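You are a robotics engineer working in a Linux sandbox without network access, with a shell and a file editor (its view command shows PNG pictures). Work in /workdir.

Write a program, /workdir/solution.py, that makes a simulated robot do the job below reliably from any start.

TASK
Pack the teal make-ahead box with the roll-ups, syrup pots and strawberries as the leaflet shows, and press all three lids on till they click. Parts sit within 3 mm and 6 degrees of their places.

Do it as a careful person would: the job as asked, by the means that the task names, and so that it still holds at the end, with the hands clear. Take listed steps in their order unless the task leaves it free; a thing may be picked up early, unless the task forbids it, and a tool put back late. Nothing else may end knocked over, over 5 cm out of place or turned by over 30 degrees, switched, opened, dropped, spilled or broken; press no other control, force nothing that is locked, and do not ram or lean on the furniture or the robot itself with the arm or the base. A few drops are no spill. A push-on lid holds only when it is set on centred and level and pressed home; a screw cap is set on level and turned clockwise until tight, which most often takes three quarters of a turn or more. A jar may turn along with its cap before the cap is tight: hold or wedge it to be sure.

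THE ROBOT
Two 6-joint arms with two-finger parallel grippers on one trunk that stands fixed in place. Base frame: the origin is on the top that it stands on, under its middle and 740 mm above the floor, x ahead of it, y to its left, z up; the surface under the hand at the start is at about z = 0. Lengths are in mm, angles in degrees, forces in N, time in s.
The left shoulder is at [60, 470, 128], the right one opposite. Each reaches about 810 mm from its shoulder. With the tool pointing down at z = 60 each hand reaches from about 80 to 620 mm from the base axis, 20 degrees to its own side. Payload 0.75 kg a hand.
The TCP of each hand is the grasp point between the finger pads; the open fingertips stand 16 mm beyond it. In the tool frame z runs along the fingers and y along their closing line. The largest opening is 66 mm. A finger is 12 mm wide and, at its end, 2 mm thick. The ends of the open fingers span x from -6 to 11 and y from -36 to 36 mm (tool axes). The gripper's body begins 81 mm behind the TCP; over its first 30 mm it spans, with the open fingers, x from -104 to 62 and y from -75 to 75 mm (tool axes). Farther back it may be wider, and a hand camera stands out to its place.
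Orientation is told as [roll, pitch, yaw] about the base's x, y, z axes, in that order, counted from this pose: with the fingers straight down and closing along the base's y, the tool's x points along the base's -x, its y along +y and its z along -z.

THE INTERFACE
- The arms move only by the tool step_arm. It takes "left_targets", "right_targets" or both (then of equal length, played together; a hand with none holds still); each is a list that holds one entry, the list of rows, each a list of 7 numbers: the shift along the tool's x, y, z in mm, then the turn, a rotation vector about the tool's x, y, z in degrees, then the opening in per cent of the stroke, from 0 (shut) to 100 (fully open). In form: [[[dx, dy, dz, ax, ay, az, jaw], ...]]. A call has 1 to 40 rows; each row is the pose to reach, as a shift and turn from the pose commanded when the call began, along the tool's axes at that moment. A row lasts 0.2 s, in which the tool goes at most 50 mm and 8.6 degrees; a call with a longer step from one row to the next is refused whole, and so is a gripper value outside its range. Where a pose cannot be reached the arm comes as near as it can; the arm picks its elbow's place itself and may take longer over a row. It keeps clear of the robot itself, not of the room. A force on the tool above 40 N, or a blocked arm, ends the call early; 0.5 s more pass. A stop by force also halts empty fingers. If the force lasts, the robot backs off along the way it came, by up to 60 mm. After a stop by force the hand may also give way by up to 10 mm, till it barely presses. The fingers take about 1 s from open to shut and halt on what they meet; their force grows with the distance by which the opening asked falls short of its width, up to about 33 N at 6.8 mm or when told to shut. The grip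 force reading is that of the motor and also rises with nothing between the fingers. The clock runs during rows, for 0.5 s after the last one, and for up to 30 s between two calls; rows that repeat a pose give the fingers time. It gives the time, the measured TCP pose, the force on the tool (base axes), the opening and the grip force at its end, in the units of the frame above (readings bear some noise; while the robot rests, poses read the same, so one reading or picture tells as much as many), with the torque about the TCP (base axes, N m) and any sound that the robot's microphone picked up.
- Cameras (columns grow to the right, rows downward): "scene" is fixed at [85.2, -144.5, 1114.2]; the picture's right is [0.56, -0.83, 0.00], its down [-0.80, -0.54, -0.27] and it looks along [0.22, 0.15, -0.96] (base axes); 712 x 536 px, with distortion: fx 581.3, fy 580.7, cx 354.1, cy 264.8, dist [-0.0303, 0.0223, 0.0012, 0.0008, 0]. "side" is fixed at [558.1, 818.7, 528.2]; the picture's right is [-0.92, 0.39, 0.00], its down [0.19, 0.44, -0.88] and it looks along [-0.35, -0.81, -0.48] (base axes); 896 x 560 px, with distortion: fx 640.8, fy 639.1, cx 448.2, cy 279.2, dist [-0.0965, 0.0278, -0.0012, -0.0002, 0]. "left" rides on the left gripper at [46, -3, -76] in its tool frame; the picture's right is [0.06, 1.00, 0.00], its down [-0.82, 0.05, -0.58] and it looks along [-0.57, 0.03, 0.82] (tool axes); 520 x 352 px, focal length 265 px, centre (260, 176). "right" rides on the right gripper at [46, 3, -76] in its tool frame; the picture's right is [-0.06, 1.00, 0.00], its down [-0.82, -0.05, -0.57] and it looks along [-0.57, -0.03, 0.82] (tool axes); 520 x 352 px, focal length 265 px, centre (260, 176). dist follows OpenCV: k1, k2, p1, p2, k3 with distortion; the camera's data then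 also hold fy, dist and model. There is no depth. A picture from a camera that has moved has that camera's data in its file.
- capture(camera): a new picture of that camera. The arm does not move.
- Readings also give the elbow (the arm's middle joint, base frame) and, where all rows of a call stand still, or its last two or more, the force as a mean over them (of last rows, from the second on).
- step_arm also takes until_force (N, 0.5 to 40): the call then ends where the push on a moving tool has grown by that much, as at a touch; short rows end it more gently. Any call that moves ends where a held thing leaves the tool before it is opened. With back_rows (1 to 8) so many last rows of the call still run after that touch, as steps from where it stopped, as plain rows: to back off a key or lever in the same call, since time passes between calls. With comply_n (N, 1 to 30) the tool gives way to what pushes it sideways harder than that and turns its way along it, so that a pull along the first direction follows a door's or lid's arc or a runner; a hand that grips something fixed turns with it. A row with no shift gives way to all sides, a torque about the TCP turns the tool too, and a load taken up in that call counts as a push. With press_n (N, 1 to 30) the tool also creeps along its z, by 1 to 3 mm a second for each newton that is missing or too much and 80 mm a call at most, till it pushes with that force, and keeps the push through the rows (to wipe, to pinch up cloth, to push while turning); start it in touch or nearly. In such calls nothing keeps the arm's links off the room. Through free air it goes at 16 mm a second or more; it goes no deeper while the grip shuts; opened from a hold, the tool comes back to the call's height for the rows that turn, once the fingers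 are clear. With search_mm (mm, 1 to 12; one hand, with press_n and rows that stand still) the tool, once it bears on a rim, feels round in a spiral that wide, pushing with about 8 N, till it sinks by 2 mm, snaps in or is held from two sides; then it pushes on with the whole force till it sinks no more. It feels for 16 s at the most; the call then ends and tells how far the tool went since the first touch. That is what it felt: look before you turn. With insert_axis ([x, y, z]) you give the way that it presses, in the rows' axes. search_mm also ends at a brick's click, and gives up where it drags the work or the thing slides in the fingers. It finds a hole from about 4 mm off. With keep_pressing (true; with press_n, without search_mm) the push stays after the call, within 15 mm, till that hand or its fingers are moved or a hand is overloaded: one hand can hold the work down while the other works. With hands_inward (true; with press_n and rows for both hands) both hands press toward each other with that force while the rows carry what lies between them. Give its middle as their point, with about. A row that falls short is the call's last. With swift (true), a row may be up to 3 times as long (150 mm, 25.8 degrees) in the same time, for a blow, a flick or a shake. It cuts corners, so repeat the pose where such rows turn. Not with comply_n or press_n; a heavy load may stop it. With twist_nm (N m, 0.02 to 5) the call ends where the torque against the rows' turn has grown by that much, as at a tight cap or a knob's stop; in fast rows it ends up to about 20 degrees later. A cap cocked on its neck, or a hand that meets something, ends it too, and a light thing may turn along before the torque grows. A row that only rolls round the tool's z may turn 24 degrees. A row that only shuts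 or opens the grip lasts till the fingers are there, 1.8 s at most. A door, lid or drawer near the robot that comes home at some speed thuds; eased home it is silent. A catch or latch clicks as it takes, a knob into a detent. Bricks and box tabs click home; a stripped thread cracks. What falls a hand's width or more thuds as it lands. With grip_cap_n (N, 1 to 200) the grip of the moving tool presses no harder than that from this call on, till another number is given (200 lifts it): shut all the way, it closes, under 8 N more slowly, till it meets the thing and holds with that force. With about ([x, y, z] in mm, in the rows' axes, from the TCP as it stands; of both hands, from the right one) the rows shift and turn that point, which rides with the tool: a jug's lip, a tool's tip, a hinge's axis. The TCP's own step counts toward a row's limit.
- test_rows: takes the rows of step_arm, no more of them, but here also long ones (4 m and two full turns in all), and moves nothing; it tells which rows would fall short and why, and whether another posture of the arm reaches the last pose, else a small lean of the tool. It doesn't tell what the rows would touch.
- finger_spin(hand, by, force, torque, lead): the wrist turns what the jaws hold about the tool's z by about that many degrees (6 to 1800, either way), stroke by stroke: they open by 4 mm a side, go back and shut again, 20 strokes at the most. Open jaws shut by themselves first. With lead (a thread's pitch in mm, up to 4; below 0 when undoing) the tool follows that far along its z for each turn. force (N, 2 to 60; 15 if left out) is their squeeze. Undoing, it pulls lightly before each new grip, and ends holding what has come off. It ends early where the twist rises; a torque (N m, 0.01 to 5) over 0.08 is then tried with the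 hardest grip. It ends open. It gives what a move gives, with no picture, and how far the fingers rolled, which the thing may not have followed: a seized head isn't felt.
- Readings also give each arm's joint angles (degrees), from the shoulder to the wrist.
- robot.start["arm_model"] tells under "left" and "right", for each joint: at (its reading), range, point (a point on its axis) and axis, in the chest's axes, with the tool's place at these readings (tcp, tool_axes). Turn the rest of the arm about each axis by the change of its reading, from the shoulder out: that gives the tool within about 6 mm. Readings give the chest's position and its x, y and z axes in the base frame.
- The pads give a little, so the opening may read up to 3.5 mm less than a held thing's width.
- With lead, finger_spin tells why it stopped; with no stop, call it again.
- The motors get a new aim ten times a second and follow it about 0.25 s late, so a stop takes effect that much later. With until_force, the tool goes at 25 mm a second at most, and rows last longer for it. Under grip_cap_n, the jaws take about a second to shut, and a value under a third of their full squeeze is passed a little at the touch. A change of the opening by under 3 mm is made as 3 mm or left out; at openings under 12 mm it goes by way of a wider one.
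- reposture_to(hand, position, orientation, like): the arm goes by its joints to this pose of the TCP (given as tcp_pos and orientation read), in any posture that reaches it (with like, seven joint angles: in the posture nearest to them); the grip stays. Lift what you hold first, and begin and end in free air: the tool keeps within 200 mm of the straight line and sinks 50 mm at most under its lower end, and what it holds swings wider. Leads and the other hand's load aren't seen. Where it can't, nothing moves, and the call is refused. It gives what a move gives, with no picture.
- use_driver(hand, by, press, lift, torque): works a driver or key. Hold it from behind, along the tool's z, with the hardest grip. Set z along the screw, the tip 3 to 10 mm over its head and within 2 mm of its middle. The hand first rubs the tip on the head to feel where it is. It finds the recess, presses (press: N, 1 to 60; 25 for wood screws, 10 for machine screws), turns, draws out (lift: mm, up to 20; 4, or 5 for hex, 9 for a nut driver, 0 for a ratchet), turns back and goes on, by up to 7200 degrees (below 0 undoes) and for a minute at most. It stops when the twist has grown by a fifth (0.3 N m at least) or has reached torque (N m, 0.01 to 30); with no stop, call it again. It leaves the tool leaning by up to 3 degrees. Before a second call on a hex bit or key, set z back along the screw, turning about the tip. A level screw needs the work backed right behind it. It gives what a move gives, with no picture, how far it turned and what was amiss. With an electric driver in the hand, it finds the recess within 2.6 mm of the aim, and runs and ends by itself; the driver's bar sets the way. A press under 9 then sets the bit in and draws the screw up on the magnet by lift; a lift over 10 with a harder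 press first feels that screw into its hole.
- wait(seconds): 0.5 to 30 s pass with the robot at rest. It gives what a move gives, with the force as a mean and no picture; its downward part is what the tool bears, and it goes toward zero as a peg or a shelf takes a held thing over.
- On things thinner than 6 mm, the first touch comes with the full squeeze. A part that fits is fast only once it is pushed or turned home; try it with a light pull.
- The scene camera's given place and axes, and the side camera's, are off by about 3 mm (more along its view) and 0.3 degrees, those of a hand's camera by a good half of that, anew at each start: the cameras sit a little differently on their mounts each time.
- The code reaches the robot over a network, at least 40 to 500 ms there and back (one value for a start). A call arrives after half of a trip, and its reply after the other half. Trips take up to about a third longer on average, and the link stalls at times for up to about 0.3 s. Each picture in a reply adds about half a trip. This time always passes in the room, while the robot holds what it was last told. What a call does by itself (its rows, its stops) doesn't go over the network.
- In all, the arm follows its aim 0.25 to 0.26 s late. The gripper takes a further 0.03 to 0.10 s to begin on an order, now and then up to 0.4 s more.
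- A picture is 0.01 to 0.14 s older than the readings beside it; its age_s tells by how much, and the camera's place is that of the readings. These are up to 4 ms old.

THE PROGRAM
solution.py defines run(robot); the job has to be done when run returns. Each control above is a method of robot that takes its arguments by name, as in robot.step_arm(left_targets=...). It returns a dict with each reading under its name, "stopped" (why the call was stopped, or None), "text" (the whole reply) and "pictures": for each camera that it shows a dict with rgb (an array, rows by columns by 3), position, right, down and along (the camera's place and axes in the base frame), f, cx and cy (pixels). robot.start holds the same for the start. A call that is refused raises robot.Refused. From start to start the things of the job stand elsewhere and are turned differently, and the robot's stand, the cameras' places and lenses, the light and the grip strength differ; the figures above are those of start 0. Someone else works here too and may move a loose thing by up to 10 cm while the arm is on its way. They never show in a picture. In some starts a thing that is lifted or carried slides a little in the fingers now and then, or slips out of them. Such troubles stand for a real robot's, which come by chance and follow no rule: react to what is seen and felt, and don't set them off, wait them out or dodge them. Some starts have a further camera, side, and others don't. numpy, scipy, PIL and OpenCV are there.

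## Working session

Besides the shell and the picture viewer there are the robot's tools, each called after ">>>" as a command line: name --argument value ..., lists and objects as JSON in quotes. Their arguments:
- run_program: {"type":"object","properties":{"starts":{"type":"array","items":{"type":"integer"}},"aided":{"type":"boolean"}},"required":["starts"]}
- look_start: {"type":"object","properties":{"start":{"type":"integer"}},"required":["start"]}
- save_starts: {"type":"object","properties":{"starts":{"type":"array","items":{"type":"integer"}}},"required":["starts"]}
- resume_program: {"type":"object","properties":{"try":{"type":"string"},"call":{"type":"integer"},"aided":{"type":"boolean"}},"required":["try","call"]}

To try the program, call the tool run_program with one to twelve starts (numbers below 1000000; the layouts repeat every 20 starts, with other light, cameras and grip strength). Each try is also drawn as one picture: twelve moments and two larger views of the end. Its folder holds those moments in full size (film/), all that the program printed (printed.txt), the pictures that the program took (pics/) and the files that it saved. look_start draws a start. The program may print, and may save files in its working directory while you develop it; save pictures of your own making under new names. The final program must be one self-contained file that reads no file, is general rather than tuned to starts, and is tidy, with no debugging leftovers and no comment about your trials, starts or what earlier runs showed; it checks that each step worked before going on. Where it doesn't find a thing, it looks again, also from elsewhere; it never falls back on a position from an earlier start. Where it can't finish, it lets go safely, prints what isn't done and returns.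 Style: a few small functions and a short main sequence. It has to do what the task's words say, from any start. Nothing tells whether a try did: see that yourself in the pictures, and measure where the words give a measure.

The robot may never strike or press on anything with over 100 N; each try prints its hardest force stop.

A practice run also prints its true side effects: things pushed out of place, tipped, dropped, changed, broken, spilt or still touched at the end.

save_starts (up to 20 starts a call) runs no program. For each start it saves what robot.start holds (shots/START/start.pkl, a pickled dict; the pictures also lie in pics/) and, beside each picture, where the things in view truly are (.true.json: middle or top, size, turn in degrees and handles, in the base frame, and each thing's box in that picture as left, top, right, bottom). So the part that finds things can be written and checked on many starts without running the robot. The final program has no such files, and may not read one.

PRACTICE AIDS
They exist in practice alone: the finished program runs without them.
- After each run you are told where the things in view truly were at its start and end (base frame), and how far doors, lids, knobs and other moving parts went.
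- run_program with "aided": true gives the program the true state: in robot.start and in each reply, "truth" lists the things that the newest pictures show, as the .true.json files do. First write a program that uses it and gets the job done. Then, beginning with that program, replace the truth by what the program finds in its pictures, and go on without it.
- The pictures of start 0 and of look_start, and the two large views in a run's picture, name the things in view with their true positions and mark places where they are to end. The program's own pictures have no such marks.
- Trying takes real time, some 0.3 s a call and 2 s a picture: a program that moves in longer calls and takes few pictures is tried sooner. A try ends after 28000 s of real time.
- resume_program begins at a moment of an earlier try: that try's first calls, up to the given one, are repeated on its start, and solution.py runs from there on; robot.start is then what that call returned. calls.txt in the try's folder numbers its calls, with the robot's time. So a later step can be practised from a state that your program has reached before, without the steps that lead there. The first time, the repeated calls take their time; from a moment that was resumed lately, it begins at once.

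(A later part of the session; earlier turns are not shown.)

```bash
cd /workdir && cat dev/src/c_parts.py dev/src/d_belief.py
```

```text
# ---------------------------------------------------------------- the parts
# A part's origin is the middle of its underside, a roll-up's is on its axis.
# The box's x points to its pot end.

SIGNS = (-1, 1)
TRAY_FLOOR = 4.3


def box_solids():
    solids = wall(rounded(114.8, 93, 6.8, [(-3.2, 0), (0, 3.2), (0, 55.2), (-0.8, 56), (-2.2, 56),
                                           (-3, 55.2), (-3, 0.5)]))
    ring = wall(rounded(21.65, 21.65, 21.65, [(0, 1), (0, 10.9), (-2.15, 10.9), (-2.15, 1)], 4))
    for s in SIGNS:
        solids += [block((17, 58), (s * y - 1.43, s * y + 1.43), (1, 13)) for y in (20.55, 73.55)]
        solids += [block((56.6, 59.4), (s * 19.4, s * 74.7), (1, 13.01))]
        solids += [block((9 + k * 2.6, 9 + k * 5.45), (s * 83.3, s * 91), (1, 42.5)) for k in SIGNS]
        solids += [block((106, 113), (s * 2.6, s * 5.45), (1, 42.5))]
        solids += [piece + (83.5, s * 47, 0) for piece in ring]
    return solids + [block((-112.3, 112.3), (-90.5, 90.5), (0.6, 3))]


def divider_solids(half, ribs):
    plate = np.r_[block((4.7 - half, half - 4.7), (-2, 2), [0]), block((-half, half), (-2, 2), (4.7, 46))]
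    return [plate] + [block((s * 2.6, s * 5.5), (-6, 6), (0.2, 38.5)) for s in SIGNS if ribs]


def rack_solids():
    solids = [block((-54, 54), (-86, 86), (0, 3)), block((-29.8, 29.8), (-1.8, 1.8), (1, 40))]
    for s in SIGNS:
        for k in SIGNS:
            solids += [block((s * 50.9, s * 53.9), (k * 12, k * 79), (1, 12))]
            solids += [block((s * 31.2, s * 36.9), (k * y - 1.85, k * y + 1.85), (1, 15))
                       for y in (10.5, 41.65, 48.6, 79.7)]
    return solids


def roll_solids():
    profile = [(10.7, -47.6), (12.8, -44.8), (12.8, 44.8), (10.7, 47.6)]
    return [lathe(profile)[:, [2, 0, 1]]]


def pot_solids():
    collar = rounded(21.4, 21.4, 21.4, [(0, 26.5), (0, 33), (-1.9, 33), (-1.9, 26.5)], 6)
    return [lathe([(18.3, 0), (19.4, 26.6)])] + wall(collar)


def berry_solids():
    profile = [(7.4, -18.5), (11.1, -17.5), (15.1, -12), (16.6, -5), (15.4, 2), (13.2, 9), (9.7, 16),
               (5.6, 22), (1.5, 23.6)]
    lying = level(-0.5, -0.3, 14.2, -9.3) @ pose(turn=(0, 24.2, 0))
    return [carried(lying, lathe(profile, 24)[:, [2, 0, 1]])]


def handle_solids():
    return [np.vstack(rounded(34.8, 7.8, 2, [(0, 12), (0, 25.3), (-1.7, 27)], 2))]


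def tray_solids():
    rim = [(-1, 0), (0, 3), (0, 9.5), (-1, 10.5), (-2.5, 10.5), (-3.5, 9.5), (-4, 0.2)]
    return wall(rounded(160, 155, 14, rim)) + [np.vstack(rounded(158, 153, 12, [(0, 0.1), (0, TRAY_FLOOR)]))]


def both_fingers(finger, opening):
    return [(np.array(finger) + (0, opening / 2, 0)) * (1, s, 1) for s in SIGNS]


PAD = (3, 0, 16)          # the middle of the fingertips, in the tool's frame
FINGER_OUTLINE = [(8.75, 0, 16), (-1.5, 0, 16), (23.2, 36.7, -60), (-29.85, 7.9, -62)]
FINGER = np.r_[block((-1.5, 8.75), (0, 1.5), [16]), block((-18, 18), (1, 18.5), [-24]),
               block((-28, 29), (2.5, 26), [-48]), block((-22, 22), (3, 26), [-78])]
HAND = [block((-22, 22), (-75, 75), (-105, -78.5)), block((-35, 25), (-30, 30), (-240, -100)),
        block((-104, -30), (-32, 32), (-150, -101))]
CAMERA = block((30, 70), (-24, 24), (-100, -62))
HAND_SKIN = Shape(HAND + [CAMERA], 25).points


@lru_cache
def hand_shape(opening):
    return Shape(both_fingers(FINGER, opening) + HAND + [CAMERA], 5)


def contrast(more, less, gain):
    """A tint that tells how much the colour channels 'more' outweigh the channels 'less'."""
    def tint(colours):
        a, b = colours[..., more].mean(-1), colours[..., less].mean(-1)
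        return gain * (a - b) / (a + b + 20)
    return tint


def teal(colours):
    return np.clip(contrast([1, 2], [0], 5)(colours), -0.1, 1)


def white(colours):
    return np.log(colours.min(-1) + 20)


def syrupy(colours):
    return white(colours) + 1.2 * RED(colours)


def golden(colours):
    red, green, blue = np.moveaxis(colours, -1, 0)
    hue = (green - blue) / (abs(red - blue) + 3) + 0.3 * blue / (red + 5)
    return np.clip(np.minimum(WARM(colours), 7.5 * (hue - 0.45)), -0.3, 2)


def yellow(colours):
    red, green, blue = np.moveaxis(colours, -1, 0)
    return np.clip(4 * np.minimum(2 * green - red - blue, red - blue) / (green + 20), -0.1, 2.5)


def black(colours):
    return np.clip((110 - colours.max(-1)) / 50, 0, 1)


WARM, COOL, RED = contrast([0], [2], 2.5), contrast([2], [0], 4), contrast([0], [1], 2.5)
TEAL_RANGE = ((160, 200), (0.36, 2), (20, 999))
WHITE_RANGE = ((-99, 999), (-1, 0.36), (105, 999))
ROUND, HALVES = range(0, 360, 15), (0, 180)


@dataclass(eq=False)
class Kind:
    """A kind of thing: how it looks, and how it is held."""

    name: str
    count: int
    solids: list
    tint: object              # a function of colour that falls across its silhouette
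    colour: tuple             # bounds of hue, saturation and value
    coloured: int = 1         # so many of the first solids show that colour
    clear: tuple = ()         # further solids, which are milky and show no sure outline
    turns: tuple = HALVES     # the turns about z that leave it the same
    twins: tuple = (0,)       # the turns at which it looks much alike
    holds: tuple = ()         # x, y, z where the fingers may close on it, and the yaw of their closing line from y
    past: float = 0           # how far the fingertips go past that point
    width: float = 0          # between the fingers
    squeeze: float = 200      # N
    leans: tuple = ((0, 0),)  # how the tool may lean, sideways and backward
    soft: bool = False        # it flattens in the grip
    vague: float = 0          # the share by which its size may seem to differ
    swing: tuple = (0.3, 2.5, 0.3)  # how far it is apt to turn between the fingers, in the tool's axes
    axes: tuple = (0, 2)      # those of its axes whose direction can be seen

    def __post_init__(self):
        self.shape = Shape(self.solids)
        self.body = Shape([*self.solids, *self.clear]) if self.clear else self.shape
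        self.bottom, self.top = self.body.bounds[[0, -1], 2]

    def doubt(self, shift, rise, tilt):
        """A covariance of its pose, with a yaw that moves its ends about as far as the shift."""
        yaw = 0 if self.turns is ROUND else np.degrees(0.8 * shift / abs(self.shape.bounds[:, :2]).max())
        return variances(shift, shift, rise, tilt, tilt, yaw + 0.1)

    def grips(self):
        """The poses in which the tool can hold it, apart from those that its symmetry gives."""
        spins = HALVES if len(self.turns) == 1 else [0]
        return [level(*hold) @ level(yaw=spin) @ pose(turn=(*lean, 0)) @ DOWN
                @ pose((-PAD[0], 0, self.past - PAD[2]))
                for hold, spin, lean in product(self.holds, spins, self.leans)]

    def fills(self, opening):
        """Whether fingers that have shut to this opening hold it."""
        return max(1.5, self.width - 8) < opening < self.width + 3


TRAY = Kind("tray", 2, tray_solids(), COOL, ((-99, 999), (-1, 0.35), (35, 999)), coloured=16, twins=(0, 90))
BOX = Kind("box", 1, box_solids(), teal, TEAL_RANGE, coloured=16, turns=(0,), twins=HALVES,
           holds=[(-113.3, 0, 42, 90), (-14, 91.5, 42), (-14, -91.5, 42)], past=12, width=3, swing=(3, 3, 1))
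LID = Kind("box lid", 1, handle_solids(), teal, TEAL_RANGE,
           clear=[block((-118.5, 118.5), (-96.5, 96.5), (0, 12))],
           holds=[(0, 0, 21)], past=4, width=15.6, leans=[(0, lean) for lean in (0, -14, 14)])
RACK = Kind("rack", 1, rack_solids(), WARM, ((17, 31), (0.5, 2), (90, 999)),
            holds=[(0, 0, 30)], past=10, width=3.6)
LONG = Kind("long divider", 1, divider_solids(88.5, True), white, WHITE_RANGE,
            holds=[(0, 0, 32)], past=6, width=12, leans=[(0, lean) for lean in (0, -20, 20)])
SHORT = Kind("short divider", 1, divider_solids(50, False), white, WHITE_RANGE,
             holds=[(0, 0, 37)], past=10, width=4, leans=[(0, lean) for lean in (0, -20, 20)])
ROLL = Kind("roll-up", 4, roll_solids(), golden, ((27, 40), (0.56, 2), (40, 999)), axes=(0,),
            holds=[(-12, 0, 0)], past=5, width=25.6, squeeze=4, soft=True, vague=0.015,
            leans=[(lean, 0) for lean in (0, -11, 11, -17, 17)])
CAP = Kind("pot lid", 2, [lathe([(24.1, 0), (24.1, 10.5)])], yellow, ((39, 62), (0.52, 2), (60, 999)),
           turns=ROUND, axes=(2,), holds=[(0, 0, 6)], past=3.5, width=48, squeeze=8,
           leans=[(0, lean) for lean in (0, 12, 24)])
BERRY = Kind("strawberry", 2, berry_solids(), RED, ((-15, 12), (0.5, 2), (30, 999)),
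             turns=(0,), twins=range(0, 360, 30), axes=(0,),
             holds=[(0, 0, 11, 90)], past=4.5, width=43, squeeze=5, swing=(1, 0, 1), vague=0.025,
             leans=[(0, lean) for lean in (0, -10, 10)])
POT = Kind("syrup pot", 2, pot_solids(), syrupy, ((10, 29), (0.45, 2), (40, 999)), turns=ROUND, axes=(2,),
           holds=[(0, 0, 29.5)], past=7, width=42, squeeze=8)
KINDS = [TRAY, BOX, LID, RACK, ROLL, CAP, BERRY, LONG, SHORT, POT]


# ---------------------------------------------------------------- what is where

class Belief:
    """A Kalman filter over the poses of cameras and things and the errors of the arms."""

    def __init__(self):
        self.links, self.doubt = [], np.zeros((0, 0))

    def add(self, link, doubt):
        self.links.append(link)
        self.doubt = block_diag(self.doubt, doubt)
        return slice(len(self.doubt) - len(doubt), len(self.doubt))

    def between(self, camera, thing):
        """The thing's pose in the camera, its slopes in the filter's state, and its covariance."""
        place = thing.place()
        J = thing.slopes(place) - camera.slopes(place)
        T = inv(camera.place()) @ place
        shake = adjoint(inv(T)) @ variances(0.2, 0.2, 0.3, 0.05, 0.05, 0.05) @ adjoint(inv(T)).T
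        misfit = variances(*[norm(T[:3, 3]) / 1200] * 3, 0.1, 0.1, 0.1)
        misfit[:3, :3] += np.outer(inv(T)[:3, 3], inv(T)[:3, 3]) * thing.vague ** 2
        return T, J, J @ self.doubt @ J.T + shake + misfit

    def update(self, camera, thing, fit):
        so_far = np.zeros(len(self.doubt))
        for _ in range(3):
            T, J, spread = self.between(camera, thing)
            gain = self.doubt @ J.T @ inv(np.eye(6) + fit.information @ spread)
            total = gain @ (fit.information @ (twist(inv(T) @ fit.pose) + J @ so_far) + fit.pull)
            for link in self.links:
                link.correct((total - so_far)[link.span])
            so_far = total
        self.doubt -= gain @ fit.information @ J @ self.doubt
        self.doubt = (self.doubt + self.doubt.T) / 2


class Link:
    """A frame with an uncertain pose, fixed in the room or riding on a parent link."""

    def __init__(self, belief, T, doubt, parent=None, vague=0):
        self.belief, self.pose, self.parent, self.vague = belief, T, parent, vague
        self.span = belief.add(self, doubt)

    def place(self):
        return self.parent.place() @ self.pose if self.parent else self.pose

    def ancestors(self):
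        return [self.parent, *self.parent.ancestors()] if self.parent else []

    def own_slopes(self):
        return np.eye(6)

    def slopes(self, frame):
        """How a frame that rides on this link moves with the filter's state."""
        J = self.parent.slopes(frame) if self.parent else np.zeros((6, len(self.belief.doubt)))
        J[:, self.span] = adjoint(inv(frame) @ self.place()) @ self.own_slopes()
        return J

    def correct(self, step):
        self.pose = nudged(self.pose, step)

    def loosen(self, doubt):
        self.belief.doubt[self.span, self.span] += doubt

    def restart(self, T, doubt, parent=None):
        self.pose, self.parent = T, parent
        self.belief.doubt[self.span] = self.belief.doubt[:, self.span] = 0
        self.loosen(doubt)
```

```bash
cd /workdir && cat dev/src/e_arm.py dev/src/f_room.py
```

```text
# ---------------------------------------------------------------- the arms

SHOULDERS = {"left": (60, 470, 128), "right": (60, -470, 128)}
JOINTS = [((0, 0, 0), 2), ((0, 0, 0), 1), ((59.55, 0, 300), 1),
          ((0, 0, 200), 2), ((0, 0, 100), 1), ((0, 0, 104.8), 2)]
MASSES = [(0.8, (0, 0, 0)), (0.8, (20, 0, 210)), (0.32, (0, 0, 105)),
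          (0.41, (0, 0, 50)), (0.12, (0, 0, 45)), (0.8, (10, 0, 0))]
SAG = np.array([0, 0.14, 0.13, 0.4, 0.4, 0])    # degrees for each N m
WRIST = 199.8             # from the wrist's middle to the TCP
REACH = 604               # from the shoulder to the wrist's middle
STROKE = 66


class Setback(Exception):
    """A step went wrong and may be tried again."""


class Stuck(Exception):
    """The job cannot go on."""


def joint_frames(side, angles):
    """The frames of the six joints, and last that of the tool."""
    frames = [pose(SHOULDERS[side])]
    for angle, (offset, axis) in zip(angles, JOINTS):
        frames.append(frames[-1] @ pose(offset, np.eye(3)[axis] * angle))
    return frames[1:] + [frames[-1] @ pose((0, 0, 95))]


def wrist_of(side, tool):
    return tool[:3, 3] - WRIST * tool[:3, 2] - SHOULDERS[side]


def joint_angles(side, tool):
    wrist = wrist_of(side, tool)
    upper, fore, crank = np.hypot(59.55, 300), 300, np.arctan2(59.55, 300)
    bend = np.arccos(np.clip((wrist @ wrist - upper ** 2 - fore ** 2) / (2 * upper * fore), -1, 1))
    waist = np.arctan2(wrist[1], wrist[0])
    shoulder = (np.arctan2(norm(wrist[:2]), wrist[2]) - crank
                - np.arctan2(fore * np.sin(bend), upper + fore * np.cos(bend)))
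    forearm = Rotation.from_euler("ZY", [waist, shoulder + bend + crank]).as_matrix()
    hand = Rotation.from_matrix(forearm.T @ tool[:3, :3]).as_euler("ZYZ")
    return np.degrees([waist, shoulder, bend + crank, *hand])


def gravity_torques(frames):
    centres = np.array([carried(frame, centre) for frame, (_, centre) in zip(frames, MASSES)])
    weights = np.outer([mass for mass, _ in MASSES], (0, 0, -9.81e-3))
    return np.array([frames[j][:3, axis] @ np.cross(centres[j:] - frames[j][:3, 3], weights[j:]).sum(0)
                     for j, (_, axis) in enumerate(JOINTS)])


class Arm(Link):
    """An arm whose link is its tool's true pose.

    Its errors are six joint offsets, three joints' sag under gravity and its base's shift.
    It commands each joint ahead of its goal by what friction will hold back.
    """

    def __init__(self, robot, side, belief):
        self.robot, self.side = robot, side
        self.errors = np.r_[np.zeros(6), -0.06, -0.08, -0.2, np.zeros(3)]
        super().__init__(belief, None, variances(1.5, 1.5, 1.5, 3, 2, 2.5, 0.05, 0.08, 0.2, 2, 1.5, 1.8))
        self.read(robot.start)
        self.mount = inv(self.read_pose) @ View(robot.start["pictures"][side]).told_pose
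        self.aim, self.jaw, self.clicked = self.read_pose, STROKE, False
        self.way = np.zeros(6)                      # how each joint turned last, from -1 to 1
        self.friction = np.array([0.1, 0.25, 0.42, 0.16, 0.22, 0.18])
        self.lag_doubt = np.array([variances(1, s) for s in (0.04, 0.25, 0.15, 0.05, 0.06, 0.05)])

    def read(self, reply):
        turn = Rotation.from_euler("xyz", reply[self.side + "_orientation"], degrees=True)
        self.opening = reply[self.side + "_opening"]
        self.take_reading(pose(reply[self.side + "_tcp_pos"], turn.as_rotvec(degrees=True)) @ DOWN)

    def take_reading(self, tool):
        self.read_pose, self.angles = tool, joint_angles(self.side, tool)
        self.torques = gravity_torques(joint_frames(self.side, self.angles))
        self.correct(0)

    def bias(self, torques):
        return self.errors[:6] + np.r_[0, self.errors[6:9], 0, 0] * torques

    def correct(self, step):
        self.errors = self.errors + step
        self.frames = joint_frames(self.side, self.angles + self.bias(self.torques))
        self.pose = pose(self.errors[9:]) @ self.frames[-1]

    def own_slopes(self):
        back = inv(self.frames[-1])
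        turns = np.array([adjoint(back @ frame)[:, 3 + axis]
                          for frame, (_, axis) in zip(self.frames, JOINTS)]).T
        return np.c_[turns, (turns * self.torques)[:, 1:4], adjoint(back)[:, :3]]

    def readings_for(self, tool):
        """The joint readings at which the tool truly has this pose, and the torques there."""
        angles = joint_angles(self.side, pose(-self.errors[9:]) @ tool)
        torques = gravity_torques(joint_frames(self.side, angles))
        return angles - self.bias(torques), torques

    def strain(self, tool):
        """Grows as a pose comes nearer to the arm's limits, the trunk or a side wall; 1 is too near."""
        angles = self.readings_for(tool)[0]
        frames, shoulder = joint_frames(self.side, angles), SHOULDERS[self.side]
        knuckles = carried(frames[-1], block((-28, 28), (-58, 58), [-50]))
        limits = [(norm(wrist_of(self.side, tool)) - 400) / 200,
                  (170 - norm((knuckles - shoulder)[:, :2], axis=1).min()) / 66,
                  (105 - norm(carried(tool, HAND_SKIN)[:, :2], axis=1).min()) / 50,
                  (abs(carried(frames[1], (0, 0, 300))[1]) - abs(shoulder[1])) / 110,
                  (angles[4] - 60) / 62, abs(angles[3]) / 150, abs(angles[5]) / 168]
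        return norm(np.maximum(limits, 0), 12)

    def within_reach(self, tool):
        wrist = wrist_of(self.side, tool)
        return pose(wrist * min(0, REACH / norm(wrist) - 1)) @ tool

    def lead(self, torques):
        return self.way * (self.friction + [0, 0.07 * abs(torques[1]), 0, 0, 0, 0]) - SAG * torques

    def learn_lag(self, travel):
        """After a free move: corrects the friction and what the robot is taken to aim at."""
        aimed = joint_angles(self.side, self.aim)
        for j, miss in enumerate(aimed - self.angles - self.lead(self.torques)):
            doubt, slopes = self.lag_doubt[j], np.array([1, self.way[j]])
            doubt[0, 0] += 0.12 ** 2 + (0.12 * min(travel / 200, 1)) ** 2 + 25 * (abs(miss) > 1.2)
            gain = doubt @ slopes / (slopes @ doubt @ slopes + 0.2 ** 2)
            doubt -= np.outer(gain, slopes @ doubt)
            aimed[j] -= gain[0] * miss
            self.friction[j] += gain[1] * miss
        self.aim = joint_frames(self.side, aimed)[-1]

    def route(self, goals, pace):
        """Tool poses through the goals, with the wrist swinging round the shoulder and rolling the way it can."""
        here, poses = self.pose, []
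        for goal in goals:
            spin = wrap(heading(goal) - heading(here))
            a, b = joint_angles(self.side, here), joint_angles(self.side, goal)
            spin += 360 * np.round(((b[0] - b[5]) - (a[0] - a[5]) - spin) / 360)
            lean = twist(inv(level(yaw=spin) @ here) @ goal)[3:]
            shift = goal[:3, 3] - here[:3, 3]
            first, last = (complex(*wrist_of(self.side, T)[:2]) for T in (here, goal))
            n = int(max(norm(shift) / pace, (abs(spin) + norm(lean)) / 6)) + 1
            for part in np.arange(1, n + 1) / n:
                between = level(yaw=spin * part) @ here @ pose(turn=lean * part)
                between[2, 3] = here[2, 3] + shift[2] * part
                wrist = first * (last / first) ** part
                between[:2, 3] += (wrist.real, wrist.imag) - wrist_of(self.side, between)[:2]
                poses.append(between)
            here = goal
        return poses

    def send(self, aims, **options):
        """Commands these poses one after the other, in as many calls as it takes."""
        steps, aims = [], [self.within_reach(aim) for aim in aims]
        for last, aim in zip([self.aim] + aims, aims):
            step = twist(inv(last) @ aim)
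            n = int(max(norm(step[:3]) / 48, norm(step[3:]) / 8.3)) + 1
            steps += [nudged(last, step * k / n) for k in range(1, n + 1)]
        for k in range(0, len(steps), 40):
            rows = [[*twist(inv(self.aim) @ aim).tolist(), 100 * self.jaw / STROKE] for aim in steps[k:k + 40]]
            try:
                reply = self.robot.step_arm(**{self.side + "_targets": [rows]}, **options)
            except self.robot.Refused as reason:
                raise Setback(reason) from reason
            self.read(reply)
            self.clicked |= any(word in str(reply.get("heard")) for word in ("snap", "click"))
            self.aim = self.read_pose if reply["stopped"] else steps[k:k + 40][-1]
            if reply["stopped"]:
                self.lag_doubt[:, 0, 0] += 1
                raise Setback(reply["stopped"])

    def move(self, *goals, pace=30, touch=False, **options):
        """Takes the tool through these true poses; with touch, it may be held up on the way."""
        start, last, aims = self.pose, self.angles, []
        for tool in self.route(goals, pace):
            angles, torques = self.readings_for(tool)
            self.way, last = np.clip(self.way + (angles - last) / 0.1, -1, 1), angles
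            aims.append(joint_frames(self.side, angles + self.lead(torques))[-1])
        self.send(aims + aims[-1:], **options)
        travel = norm(twist(inv(start) @ self.pose) * (1, 1, 1, 2, 2, 2))
        self.loosen(variances(*[0.02] * 6, 0, 0, 0, 0.1, 0.1, 0.1) * travel / 100)
        if not touch:
            self.learn_lag(travel)

    def miss(self, goal):
        return self.pose[:3, 3] - goal[:3, 3]

    def steer(self, goal):
        """After a move in touch: makes up for a sideways miss in the moves to come."""
        self.aim = pose(0.7 * np.clip(self.miss(goal), -4, 4) * (1, 1, 0)) @ self.aim

    def settle(self, goal):
        """Creeps through free air to within a millimetre of a pose."""
        for _ in range(3):
            if norm(self.miss(goal) * (1, 1, 0.5)) > 1:
                self.move(goal, pace=3)

    def travel(self, goal, height=100, **options):
        """Goes to a pose, crossing the table no lower than this height."""
        z = max(height, min(self.pose[2, 3], goal[2, 3]))
        self.move(*[raised(T, z - T[2, 3]) for T in (self.pose, goal) if T[2, 3] < z - 3], goal, **options)
        if norm(self.miss(goal)) > 6:
            self.move(goal, **options)
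        if norm(self.miss(goal)) > 10:
            raise Setback(f"the {self.side} hand falls short")

    def draw_back(self, distance):
        """Backs out of a contact along the tool's axis, and finds out what the robot then aims at."""
        self.send([self.aim @ pose((0, 0, -distance * part / 6)) for part in (1, 2, 3, 4, 5, 6, 6)])
        self.way[1:3] = -1
        self.learn_lag(300)

    def set_jaw(self, jaw, **options):
        self.jaw = float(np.clip(jaw, 0, STROKE))
        self.send([self.aim] * 2, **options)

    def viewpoint(self, target, yaw, slant, distance):
        """The tool pose whose camera looks at a point along the heading yaw, slant off the plumb line."""
        camera = level(*target, yaw) @ pose(turn=(0, -slant, 0)) @ pose((0, 0, distance))
        return camera @ pose(turn=(0, 23, 0)) @ DOWN @ pose(-self.mount[:3, 3])

    def overview(self, target, swerve=0, slant=30, distance=320):
        """An easy viewpoint on a point, about this far round from the line from the shoulder to it."""
        x, y, _ = np.subtract(target, SHOULDERS[self.side])
        yaw = np.degrees(np.arctan2(y, x)) + swerve
        return min((self.viewpoint(target, yaw + more, slant, distance) for more in (0, -30, 30, -70, 70)),
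                   key=lambda tool: max(self.strain(tool), 0.8))

    def park(self):
        out = np.sign(SHOULDERS[self.side][1])
        self.travel(level(250, 490 * out, 250, -50 * out) @ DOWN)


# ---------------------------------------------------------------- looking

Shot = namedtuple("Shot", "camera view hands")


class Thing(Link):
    def __init__(self, belief, kind):
        super().__init__(belief, level(300), np.zeros((6, 6)), vague=kind.vague)
        self.kind, self.known = kind, False
        self.slacks = []          # covariances of what may befall it unseen, the likeliest first
        self.rough = False        # only the scene camera has told its place
        self.origin = None        # where it was taken from
        self.bound = []           # where it was being taken to
        self.spurned = []         # the tool poses that have failed to fetch it

    def rest(self, place, doubt, parent=None):
        """Takes it to stand free at about this place in the room."""
        self.restart(inv(parent.place()) @ place if parent else place, doubt, parent)
        self.slacks = [self.kind.doubt(5, 0, 0)]
        if self.kind is not BOX and not parent:
            self.slacks.append(self.kind.doubt(5, 4, 5))

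    def lose(self):
        self.rest(self.place(), np.zeros((6, 6)))
        self.known = False

    def span_z(self):
        """The heights of its lowest and its highest point."""
        heights = carried(self.place(), np.vstack(self.kind.body.corners))[:, 2]
        return heights.min(), heights.max()

    def covers(self, place):
        """Whether a place lies within its bounds, seen from above."""
        return (abs((inv(self.place()) @ place)[:2, 3]) < self.kind.body.bounds[-1, :2]).all()

    def overlaps(self, place, other):
        """Whether at this place its middle would be within the bounds of a thing that cannot bear it."""
        bearers = [TRAY] + [BOX, RACK] * (self.origin is not None) + [POT] * (self.kind is CAP)
        if self in other.ancestors() or other.kind in bearers and other.kind is not self.kind:
            return False
        middle, bounds = carried(inv(other.place()) @ place, self.kind.shape.bounds.mean(0)), other.kind.body.bounds
        return (abs(middle - bounds.mean(0)) < np.ptp(bounds, axis=0) / 2 + 5).all()

    def hold(self, arm, grip):
        """Takes it to be centred between the fingers, which have closed at about this grip."""
        kind, pinch = self.kind, adjoint(grip @ pose(PAD) @ level(z=-self.kind.past))
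        off = twist(inv(arm.place()) @ self.place() @ grip) * (1, 0, 1, 0, 1, 0)
        doubt = variances(0.7, 0.2, 0.7, 0.4, 1, 0.3 if kind.squeeze > 10 else 1)
        self.restart(nudged(np.eye(4), off) @ inv(grip), pinch @ doubt @ pinch.T, arm)
        self.slacks = [pinch @ variances(4.5, 0.3, 5.5, *np.multiply(kind.swing, k)) @ pinch.T for k in (1, 3)]

    def held(self):
        return isinstance(self.parent, Arm)

    def shape(self):
        """Its shape, flattened if it is soft and between the fingers."""
        if not (self.kind.soft and self.held()):
            return self.kind.shape
        flat, turn = np.clip(self.parent.opening / self.kind.width, 0.7, 1), self.pose[:3, :3]
        return Shape([solid @ turn.T * (1, flat, flat ** -0.5) @ turn for solid in self.kind.solids])


class Room:
    """The robot, its cameras and the things round it."""

    def __init__(self, robot):
        self.robot, self.belief = robot, Belief()
        self.arms = {side: Arm(robot, side, self.belief) for side in SHOULDERS}
        self.cameras = {side: Link(self.belief, arm.mount, variances(2, 2, 2.5, 0.25, 0.25, 0.25), arm)
                        for side, arm in self.arms.items()}
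        self.cameras["scene"] = Link(self.belief, View(robot.start["pictures"]["scene"]).told_pose,
                                     variances(0, 0, 10, 0, 0, 0))
        self.things = [Thing(self.belief, kind) for kind in KINDS for _ in range(kind.count)]
        self.box = next(thing for thing in self.things if thing.kind is BOX)
        self.shots = {}           # the newest of each camera

    def other(self, arm):
        return next(other for other in self.arms.values() if other is not arm)

    def load(self, arm):
        return next((thing for thing in self.things if thing.parent is arm), None)

    def clicked(self):
        return any(arm.clicked for arm in self.arms.values())

    def known(self, but=None):
        return [thing for thing in self.things if thing.known and thing is not but]

    def capture(self, name):
        view = View(self.robot.capture(camera=name)["pictures"][name])
        if name in self.arms:
            self.arms[name].take_reading(view.told_pose @ inv(self.arms[name].mount))
        hands = [(arm, Shape(both_fingers(FINGER, arm.opening) + HAND, 100)) for arm in self.arms.values()]
        self.shots[name] = Shot(self.cameras[name], view, hands)
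        return self.shots[name]

    def calibrate_mount(self, side):
        """The open fingers show how a hand's camera sits on its mount."""
        arm, shot = self.arms[side], self.capture(side)
        fingers = Link(self.belief, np.eye(4), np.zeros((6, 6)), arm)
        T, _, doubt = self.belief.between(shot.camera, fingers)
        fit = match(shot.view, Shape(both_fingers(FINGER_OUTLINE, arm.opening)), black, T, doubt)
        if fit and fit.share > 0.6:
            self.belief.update(shot.camera, fingers, fit)

    def fit(self, shot, thing, slack=0):
        back = inv(shot.camera.place())
        covers = [(other.kind.body, back @ other.place(), 0.7) for other in self.known(but=thing)]
        covers += [(shape, back @ arm.place(), 1.0) for arm, shape in shot.hands]
        T, _, doubt = self.belief.between(shot.camera, thing)
        return match(shot.view, thing.shape(), thing.kind.tint, T, doubt + slack, covers)

    def measure(self, shot, thing, slacks=()):
        """True if a thing is seen, False if it is plainly missing, else None.

        It is taken to have moved within the first slack if that fits clearly better,
        and within a later one only if nothing else fits.
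        """
        best, taken = self.fit(shot, thing), 0
        if best is None:
            return None
        seen = best.share > 0.5 and best.surprise < 20
        for slack in slacks:
            fit = self.fit(shot, thing, slack)
            gain = fit and min(50, best.length / 3.3) * (fit.score - best.score) - (fit.surprise - best.surprise) / 2
            if fit and fit.share > 0.62 and fit.score > 0.5 and gain > 6:
                best, taken, seen = fit, slack, True
            if seen:
                break
        if not seen:
            return False if best.share < 0.35 and best.score < 0.5 else None
        thing.loosen(taken + thing.rough * thing.kind.doubt(30, 0, 0))
        thing.rough = False
        self.belief.update(shot.camera, thing, best)
        return True

    def look(self, name, *focus):
        """Measures what a camera sees and seeks the lost things in focus; tells what was seen."""
        shot, seen = self.capture(name), {}
        for thing in sorted(self.known(), key=lambda t: (t is not self.box, t in focus[-1:], t not in focus)):
            if name in self.arms and thing.kind is not TRAY:
                seen[thing] = self.measure(shot, thing, thing.slacks if thing in focus else ())
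        for kind in KINDS:
            lost = [thing for thing in focus if thing.kind is kind and not thing.known]
            places = likely_places(shot.view, shot.camera.place(), kind) if lost else []
            for thing in lost:
                seen[thing] = self.seek(shot, thing, places)
        return seen

    def standing(self, kind, x, y, yaw):
        """The pose of a thing that stands here on the table, a tray or the box."""
        floor = 0
        for other in self.known():
            if other.kind is TRAY and other.covers(level(x, y)):
                floor = TRAY_FLOOR
        if self.box.known and self.box.covers(level(x, y)):
            floor = 49 if kind is LID else 4
        return level(x, y, floor * (1.7 if kind is ROLL else 1) - kind.bottom, yaw)

    def clearance(self, shape, T, but):
        """How near a shape at T comes to the things in the room."""
        gaps = [15]
        for thing in self.known(but):
            body, there = thing.kind.body, inv(thing.place()) @ T
            if but not in thing.ancestors():
                gaps += [body.gap(carried(there, shape.points)), shape.gap(carried(inv(there), body.points))]
        return min(gaps)

    def seek(self, shot, thing, places):
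        """Tries a lost thing at these places and where it was bound, and keeps the place that fits best."""
        kind, last, found = thing.kind, thing.place(), []
        doubt = kind.doubt(5, 2.5 if kind is ROLL else 0.4, 0.2)
        if thing is self.box and thing.origin is not None:
            places = [place for place in places if abs(wrap(place[2] - heading(last))) < 90]
        for guess in [self.standing(kind, *place) for place in places] + thing.bound:
            thing.rest(guess, doubt)
            fit = self.fit(shot, thing)
            if fit and max(fit.share, fit.score) > 0.55:
                place = upright(shot.camera.place() @ fit.pose, guess[2, 3])
                if not any(thing.overlaps(place, other) for other in self.known()):
                    found.append((fit.score, place))
        if not found:
            thing.rest(last, doubt)
            return False
        place = max(found, key=lambda entry: entry[0])[1]
        thing.rest(place, doubt, self.box if self.box.known and self.box.covers(place) else None)
        thing.known, thing.rough = True, kind is not BOX
        if shot.camera.parent:
            self.measure(shot, thing)
        return True
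```

```bash
cd /workdir && cat dev/src/g_job.py
```

```text
# ---------------------------------------------------------------- finding

STATIONS = [(x, y, 10) for x, y in product((380, 200), (-340, -110, 110, 340))]


def visit(room, arm, target, *focus, **view):
    """Looks at a point with a hand's camera, the other hand being out of the way."""
    other, tool = room.other(arm), arm.overview(target, **view)
    if apart(other.pose, tool) < 280:
        other.park()
    arm.jaw = STROKE
    arm.travel(tool)
    room.look(arm.side, *focus)


def find(room, thing):
    """Seeks a lost thing: where it was, then from above, then all over the table."""
    for arm in room.arms.values():
        if room.load(arm) and not thing.known and not room.look(room.other(arm).side, thing)[thing]:
            put_back(room, arm)
    last = (*thing.place()[:2, 3], 10)
    for target in [last, None, *sorted(STATIONS, key=lambda station: norm(np.subtract(station, last)))]:
        if thing.known:
            return
        if target:
            visit(room, min(room.arms.values(), key=lambda arm: arm.strain(arm.overview(target))), target, thing)
        else:
            for arm in room.arms.values():
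                arm.park()
            room.look("scene", thing)
    if not thing.known:
        raise Stuck(f"the {thing.kind.name} is nowhere to be seen")


def survey(room):
    """Finds the things and calibrates each arm by looking at them from several sides."""
    for arm in room.arms.values():
        arm.park()
        room.calibrate_mount(arm.side)
    room.look("scene", *room.things)
    find(room, room.box)
    for arm in room.arms.values():
        middle = carried(room.box.place(), (0, 0, 30))
        for swerve, slant, distance in ((0, 35, 320), (-40, 42, 290), (40, 42, 290)):
            visit(room, arm, middle, room.box, swerve=swerve, slant=slant, distance=distance)
        visit(room, arm, middle * (1, 1, 0) + np.multiply(SHOULDERS[arm.side], (0, 0.65, 0)))
        arm.park()


# ---------------------------------------------------------------- planning

CARRY = 80                # how high the underside of a carried thing is


@dataclass(eq=False)
class Seat:
    """Where a part belongs, on the part in the seat base or else on the table."""

    kind: Kind
    base: object
    pose: np.ndarray
    meet: float           # from this far above it, the part may touch something
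    drop: float = -1      # this far above it, the part is let go
    play: float = 3       # how far it may lie off sideways
    snaps: bool = False
    thing: Thing = None
    tries: int = 0
    done: bool = False

    def place(self):
        return upright(self.base.thing.place(), 0) @ self.pose if self.base else self.pose

    def bases(self):
        return [*self.base.bases(), self.base.thing] if self.base else []

    def jostle(self):
        """Allows for what it stands on having been nudged."""
        for base in self.bases():
            base.loosen(base.kind.doubt(0.8, 0, 0))

    def tool(self, turn, height=0):
        """The pose of the tool that holds the part here."""
        return raised(self.place() @ level(yaw=turn) @ inv(self.thing.pose), height)

    def offset(self):
        """How far the part is off: sideways, upward at its highest end, and in angle."""
        kind, T = self.kind, inv(self.place()) @ self.thing.place()
        cosine = max(min(level(yaw=turn)[:3, k] @ T[:3, k] for k in kind.axes) for turn in kind.turns)
        ends = kind.shape.bounds[-1, :2] * (1, 2 in kind.axes)
        return np.array([norm(T[:2, 3]), T[2, 3] + abs(T[2, :2]) @ ends, np.degrees(np.arccos(min(cosine, 1)))])

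    def filled(self, margin=0):
        return (self.offset() < np.add((self.play, 3.5, 4.5), np.multiply((0.2, 0, 0.3), self.tries)) + margin).all()

    def nearly_filled(self):
        return self.drop > 0 and (self.offset() < (15, 4, 35)).all()

    def upset(self):
        """Whether a part that lies loose in it has been nudged since."""
        return self.done and self.drop > 0 and not self.filled(0.5)


def free_spot(room):
    """The place for the box, clear of other things, where both hands reach it best."""
    slab = Shape([BOX.shape.bounds], 8)
    spots = [level(x, y, 0, -90) for x, y in product(range(175, 330, 5), range(-65, 130, 5))]
    spots.sort(key=lambda spot: apart(spot, level(195, 5)))
    return next((spot for spot in spots if room.clearance(slab, spot, room.box) > 12), upright(room.box.place(), 0))


def elbow_room(room, thing, tool, jaw):
    """How near the hand comes to the neighbours of a thing."""
    return room.clearance(hand_shape(round(jaw)), tool, thing)


def jaw_for(room, thing, tool):
    """The widest opening round a thing that its neighbours allow."""
    jaws = np.minimum(thing.kind.width + np.array([16, 12, 9, 6, 4]), STROKE)
    gaps = np.array([elbow_room(room, thing, tool, jaw) for jaw in jaws])
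    return jaws[np.argmax(gaps >= min(2, gaps.max() - 0.3))]


def awkwardness(room, arm, thing, tool):
    strain = max(arm.strain(tool), arm.strain(raised(tool, CARRY)))
    if strain > 1.3:
        return 10 * strain
    gaps = np.array([elbow_room(room, thing, tool, thing.kind.width + more) for more in (-2, 7)])
    return strain ** 4 + (np.maximum(5 - gaps, 0) ** 2).sum() / 60


def swerve_cost(arm, A, B):
    """A small cost for how far the wrist rolls between two tool poses."""
    return abs(joint_angles(arm.side, A)[5] - joint_angles(arm.side, B)[5]) / 1500


def plan(room, seat):
    """The arm and the grip that suit both where the part is and where it goes."""
    thing, options = seat.thing, []
    for arm, grip in product(room.arms.values(), seat.kind.grips()):
        grips = [level(yaw=turn) @ grip for turn in seat.kind.turns]
        ends = [(awkwardness(room, arm, thing, seat.place() @ grip), seat.place() @ grip) for grip in grips]
        ends = sorted(ends, key=lambda end: end[0])[:4]
        for grip in grips:
            tool = upright(thing.place()) @ grip
            cost = awkwardness(room, arm, thing, tool) + min(c + swerve_cost(arm, tool, end) for c, end in ends)
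            cost += apart(tool, arm.pose) / 2000 + swerve_cost(arm, arm.pose, tool) / 2
            cost += 0.3 * sum(norm(twist(inv(tool) @ failed)) < 20 for failed in thing.spurned)
            options.append((cost, arm, grip))
    return min(options, key=lambda option: option[0])[1:]


# ---------------------------------------------------------------- handling

def backed(tool, height):
    """The tool drawn back along its axis till its tips are at least this high."""
    return tool @ pose((0, 0, max(0, height - carried(tool, PAD)[2]) / tool[2, 2]))


def watch(room, arm, seat, busy=None):
    """Posts a hand where it sees a seat from the side, or parks it if the other one is busy there."""
    post = arm.viewpoint((*seat.place()[:2, 3], 50), -110 * np.sign(SHOULDERS[arm.side][1]), 55, 350)
    arm.jaw = STROKE
    if busy is not None and apart(post, busy) < 150:
        arm.park()
    elif norm(arm.miss(post)) > 25:
        arm.travel(post)


def inspect(room, arm, seat, verdict=None):
    """Measures a part at its seat with the hand over it and with the other one.

    Tells whether the part is seen, plainly missing (False) or neither, counting in an earlier verdict.
    """
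    part, bases = seat.thing, seat.bases()
    near = room.look(arm.side, *bases, part)
    far = room.look(room.other(arm).side, *bases, *[part] * (part.held() or not near.get(part)))
    if part.held():
        room.measure(room.shots[arm.side], part)
    hidden = part.kind is LID and room.box.covers(part.place())
    insist(room.box, hidden or either(near.get(room.box), far.get(room.box)) is not False)
    return either(verdict, near.get(part), far.get(part))


def either(*verdicts):
    return max((verdict for verdict in verdicts if verdict is not None), default=None)


def insist(thing, there):
    if not there:
        thing.lose()
        raise Setback(f"the {thing.kind.name} is not where it was")


def approach(room, arm, seat, grip):
    """Brings the open hand over a part and measures it, from high and from low."""
    thing = seat.thing
    hover = backed(upright(thing.place()) @ grip, thing.span_z()[1] + 85)
    watch(room, room.other(arm), seat, hover)
    arm.jaw = STROKE
    arm.travel(min(hover @ pose((35, 0, 0)), hover, key=lambda tool: max(arm.strain(tool), 0.9)))
    verdict = room.look(arm.side, *thing.ancestors(), thing)[thing]
    insist(thing, verdict or thing.parent)
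    arm.move(backed(upright(thing.place()) @ grip, max(CARRY, thing.span_z()[1] + 18)))
    if thing.parent:
        insist(thing, inspect(room, arm, seat, verdict) is not False)
    else:
        insist(thing, room.look(arm.side, thing)[thing])


def grasp(room, arm, thing, grip):
    """Closes the hand on the thing below it."""
    kind, tool = thing.kind, upright(thing.place()) @ grip
    thing.spurned.append(tool)
    arm.set_jaw(jaw_for(room, thing, tool))
    arm.move(backed(tool, thing.span_z()[1] + 5), pace=8, until_force=15)
    insist(thing, room.look(arm.side, thing)[thing] is not False)
    tool = upright(thing.place()) @ grip
    arm.move(tool, pace=5, touch=True, until_force=15)
    if norm(arm.miss(tool)) > 4.5:
        raise Setback(f"the fingers do not get round the {kind.name}")
    arm.set_jaw(0, grip_cap_n=kind.squeeze)
    if not kind.fills(arm.opening):
        raise Setback(f"the fingers have missed the {kind.name}")
    thing.spurned.pop()
    thing.origin = upright(thing.place())
    thing.hold(arm, grip)


def wiggle(arm, goal, radius):
    """Circles the tips round a goal, by the wrist alone."""
    angles = np.arange(1, 13) * np.pi / 5
    sizes = np.degrees(radius / 240) * np.r_[0.5, np.ones(9), 0.5, 0]
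    turns = sizes[:, None] * np.c_[np.sin(angles), np.cos(angles), 2 * np.sin(1.5 * angles)]
    arm.move(*[goal @ pose((0, 0, -WRIST)) @ pose(turn=turn) @ pose((0, 0, WRIST)) for turn in turns], touch=True)


def carry(room, arm, seat):
    """Brings the part in a hand just over its seat; gives the turn in which it will go in."""
    thing = seat.thing
    turn = min(seat.kind.turns, key=lambda turn: awkwardness(room, arm, thing, seat.tool(turn))
               + swerve_cost(arm, arm.pose, seat.tool(turn)))
    top = CARRY - seat.pose[2, 3] - seat.kind.bottom
    arm.move(raised(arm.pose, max(0, CARRY - thing.span_z()[0])), pace=10, touch=True)
    aside = [220 * np.sign(SHOULDERS[arm.side][1])] * (seat.kind is LID)    # the lid will hide the box
    for y in [*aside, 0]:
        arm.move(level(y=y) @ seat.tool(turn, top), pace=15)
        watch(room, room.other(arm), seat)
        inspect(room, arm, seat)
    thing.bound = [seat.place() @ level(yaw=turn)]
    for height in (seat.meet + 14, seat.meet + 4):
        arm.move(seat.tool(turn, min(height, top)), pace=6)
    inspect(room, arm, seat)
    if not thing.kind.fills(arm.opening):
        raise Setback(f"the {thing.kind.name} has left the fingers")
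    return turn


def lower(room, arm, seat, turn, height):
    """Takes the part in a hand down to a height over its seat, wiggling it if it catches."""
    for radius in (0, 1, 1.8, 2.6, 3.4):
        if radius:
            wiggle(arm, seat.tool(turn, height), radius)
        else:
            arm.move(seat.tool(turn, height), pace=3, touch=True)
        if radius or height > seat.meet - 6.5:
            seat.jostle()
            inspect(room, arm, seat)
        if not seat.base or seat.offset()[1] < max(height, 1.5) + 1.5 + 1.5 * seat.tries:
            return
    raise Setback(f"the {seat.kind.name} does not go in")


def insert(room, arm, seat, turn):
    """Lowers the part in a hand into its seat, in steps too short to push hard."""
    arm.move(seat.tool(turn, seat.meet + 2), pace=3, touch=True)
    for height in [*np.arange(seat.meet - 5.5, seat.drop + 1, -7), seat.drop]:
        lower(room, arm, seat, turn, height)
    if seat.drop > 0:
        arm.settle(seat.tool(turn, seat.drop))


def let_go(room, arm, thing, z, base=None):
    """Opens the fingers round a thing, which settles at about the height z, and draws them back."""
    arm.set_jaw(jaw_for(room, thing, arm.pose))
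    doubt = BOX.doubt(3, 0.3, 0.15) if thing is room.box else thing.kind.doubt(1.2, 0.8, 0.8)
    thing.rest(upright(thing.place(), z), doubt, base)
    arm.move(backed(arm.pose, max(CARRY, thing.span_z()[1] + 18)), pace=8, touch=True)


def shift(room, arm, seat, grip):
    """Moves a part that lies loose in its seat to its place, the fingers no deeper than when they let it go."""
    grasp(room, arm, seat.thing, raised(grip, seat.drop))
    turn = min(seat.kind.turns, key=lambda turn: abs(wrap(heading(seat.tool(turn)) - heading(arm.pose))))
    arm.move(seat.tool(turn, 1.5), pace=2, touch=True)
    inspect(room, arm, seat)
    arm.settle(seat.tool(turn, 1.5))


def put_back(room, arm):
    """Sets what a hand holds down where it was taken from."""
    thing = room.load(arm)
    height = arm.pose[2, 3] + CARRY - thing.span_z()[0]
    arm.travel(thing.origin @ inv(thing.pose), height, pace=10, touch=True)
    let_go(room, arm, thing, thing.origin[2, 3])


def press(room, arm, seat):
    """Presses on the middle of a lid with the shut fingers, harder and harder till it clicks."""
    lid = seat.thing
    tools = [level(*carried(lid.place(), (0, 0, lid.kind.top)), yaw) @ DOWN @ pose(-np.array(PAD)) for yaw in ROUND]
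    tool = min(tools, key=lambda tool: max(arm.strain(tool), 0.7) + swerve_cost(arm, arm.pose, tool)
               - elbow_room(room, lid, tool, 8) / 50)
    arm.jaw = 8
    arm.move(backed(tool, lid.span_z()[1] + 40))
    arm.move(raised(tool, 4), pace=6)
    arm.move(raised(tool, -3), pace=3, touch=True)
    for force in (20, 26, 30):
        if not arm.clicked:
            arm.send([arm.aim] * 25, press_n=force)
    arm.draw_back(80)
    seat.jostle()


def recover(room):
    """After a setback: notes what has left the fingers, and draws low hands back."""
    for arm in room.arms.values():
        thing = room.load(arm)
        if thing:
            arm.set_jaw(0)
            if not thing.kind.fills(arm.opening):
                thing.lose()
        if carried(arm.pose, PAD)[2] < CARRY + 30:
            if arm.jaw == 0 and not room.load(arm):
                arm.set_jaw(arm.opening + 9)
            arm.draw_back(70)


def attempt(room, seat):
    """Takes the next step toward filling a seat."""
    thing = seat.thing
    find(room, room.box)
    find(room, thing)
    arm = thing.parent
    if not thing.held():
        arm, grip = plan(room, seat)
        approach(room, arm, seat, grip)
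        if seat.filled():
            if seat.snaps and not room.clicked():
                press(room, arm, seat)
            seat.done = not seat.snaps or room.clicked()
            if seat.done:
                return
            arm, grip = plan(room, seat)
            approach(room, arm, seat, grip)
    seat.tries = min(seat.tries + 1, 4)
    if thing.held():
        insert(room, arm, seat, carry(room, arm, seat))
    elif seat.nearly_filled():
        shift(room, arm, seat, grip)
    else:
        grasp(room, arm, thing, grip)
        arm.move(raised(arm.pose, 25), pace=6, touch=True)
        room.look(arm.side, thing)
        insert(room, arm, seat, carry(room, arm, seat))
    let_go(room, arm, thing, seat.pose[2, 3], seat.base and seat.base.thing)
    seat.jostle()


def fill(room, seat, taken):
    """Gets a part that isn't taken into a seat, trying again after setbacks."""
    spare = [thing for thing in room.things if thing.kind is seat.kind and thing not in taken]
    seat.thing = seat.thing or min(spare, key=lambda thing: (not thing.known, apart(thing.place(), seat.place())))
    seat.done = False
    for arm in room.arms.values():
        arm.clicked = False
    for _ in range(10):
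        try:
            attempt(room, seat)
        except Setback as trouble:
            print("Setback:", trouble)
            recover(room)
        if seat.done:
            return
    raise Stuck(f"the {seat.kind.name} could not be put in place")


# ---------------------------------------------------------------- the job

def leaflet():
    """The seats in the leaflet's order."""
    box = Seat(BOX, None, level(), 10, play=15)
    rack = Seat(RACK, box, level(-54, 0, 4.3), 51.7, drop=1.5, play=1.8)
    pots = [Seat(POT, box, level(83.2, y, 4.4), 6.6) for y in (47, -47)]
    return [box, Seat(LONG, box, level(8.7, 0, 4, 90), 38.5), Seat(SHORT, box, level(61.1, 0, 4), 38.5), rack,
            *[Seat(ROLL, rack, level(0, y, 20.5), 9, drop=3, play=2.2) for y in (64.15, -64.15, 26.1, -26.1)],
            *pots, *[Seat(CAP, pot, level(z=30.8), 6.2, snaps=True) for pot in pots],
            *[Seat(BERRY, box, level(36.8, y, 4, 90), 9, drop=3, play=2) for y in (47, -47)],
            Seat(LID, box, level(z=49), 7, play=6, snaps=True)]


def finish(room):
    """Sets down whatever is still held, and parks the hands."""
    for arm in room.arms.values():
        try:
            if room.load(arm):
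                put_back(room, arm)
            arm.park()
        except Setback as trouble:
            print("Setback:", trouble)


def run(robot):
    room, seats = Room(robot), leaflet()
    try:
        survey(room)
        seats[0].pose = free_spot(room)
        for seat in seats:
            for due in [*filter(Seat.upset, seats), seat]:
                fill(room, due, [other.thing for other in seats])
    except (Setback, Stuck) as trouble:
        print("Stopped:", trouble)
    finish(room)
    undone = [seat.kind.name for seat in seats if not seat.done]
    print("Not done: " + ", ".join(undone) if undone else "The box is packed and its three lids have clicked.")
```

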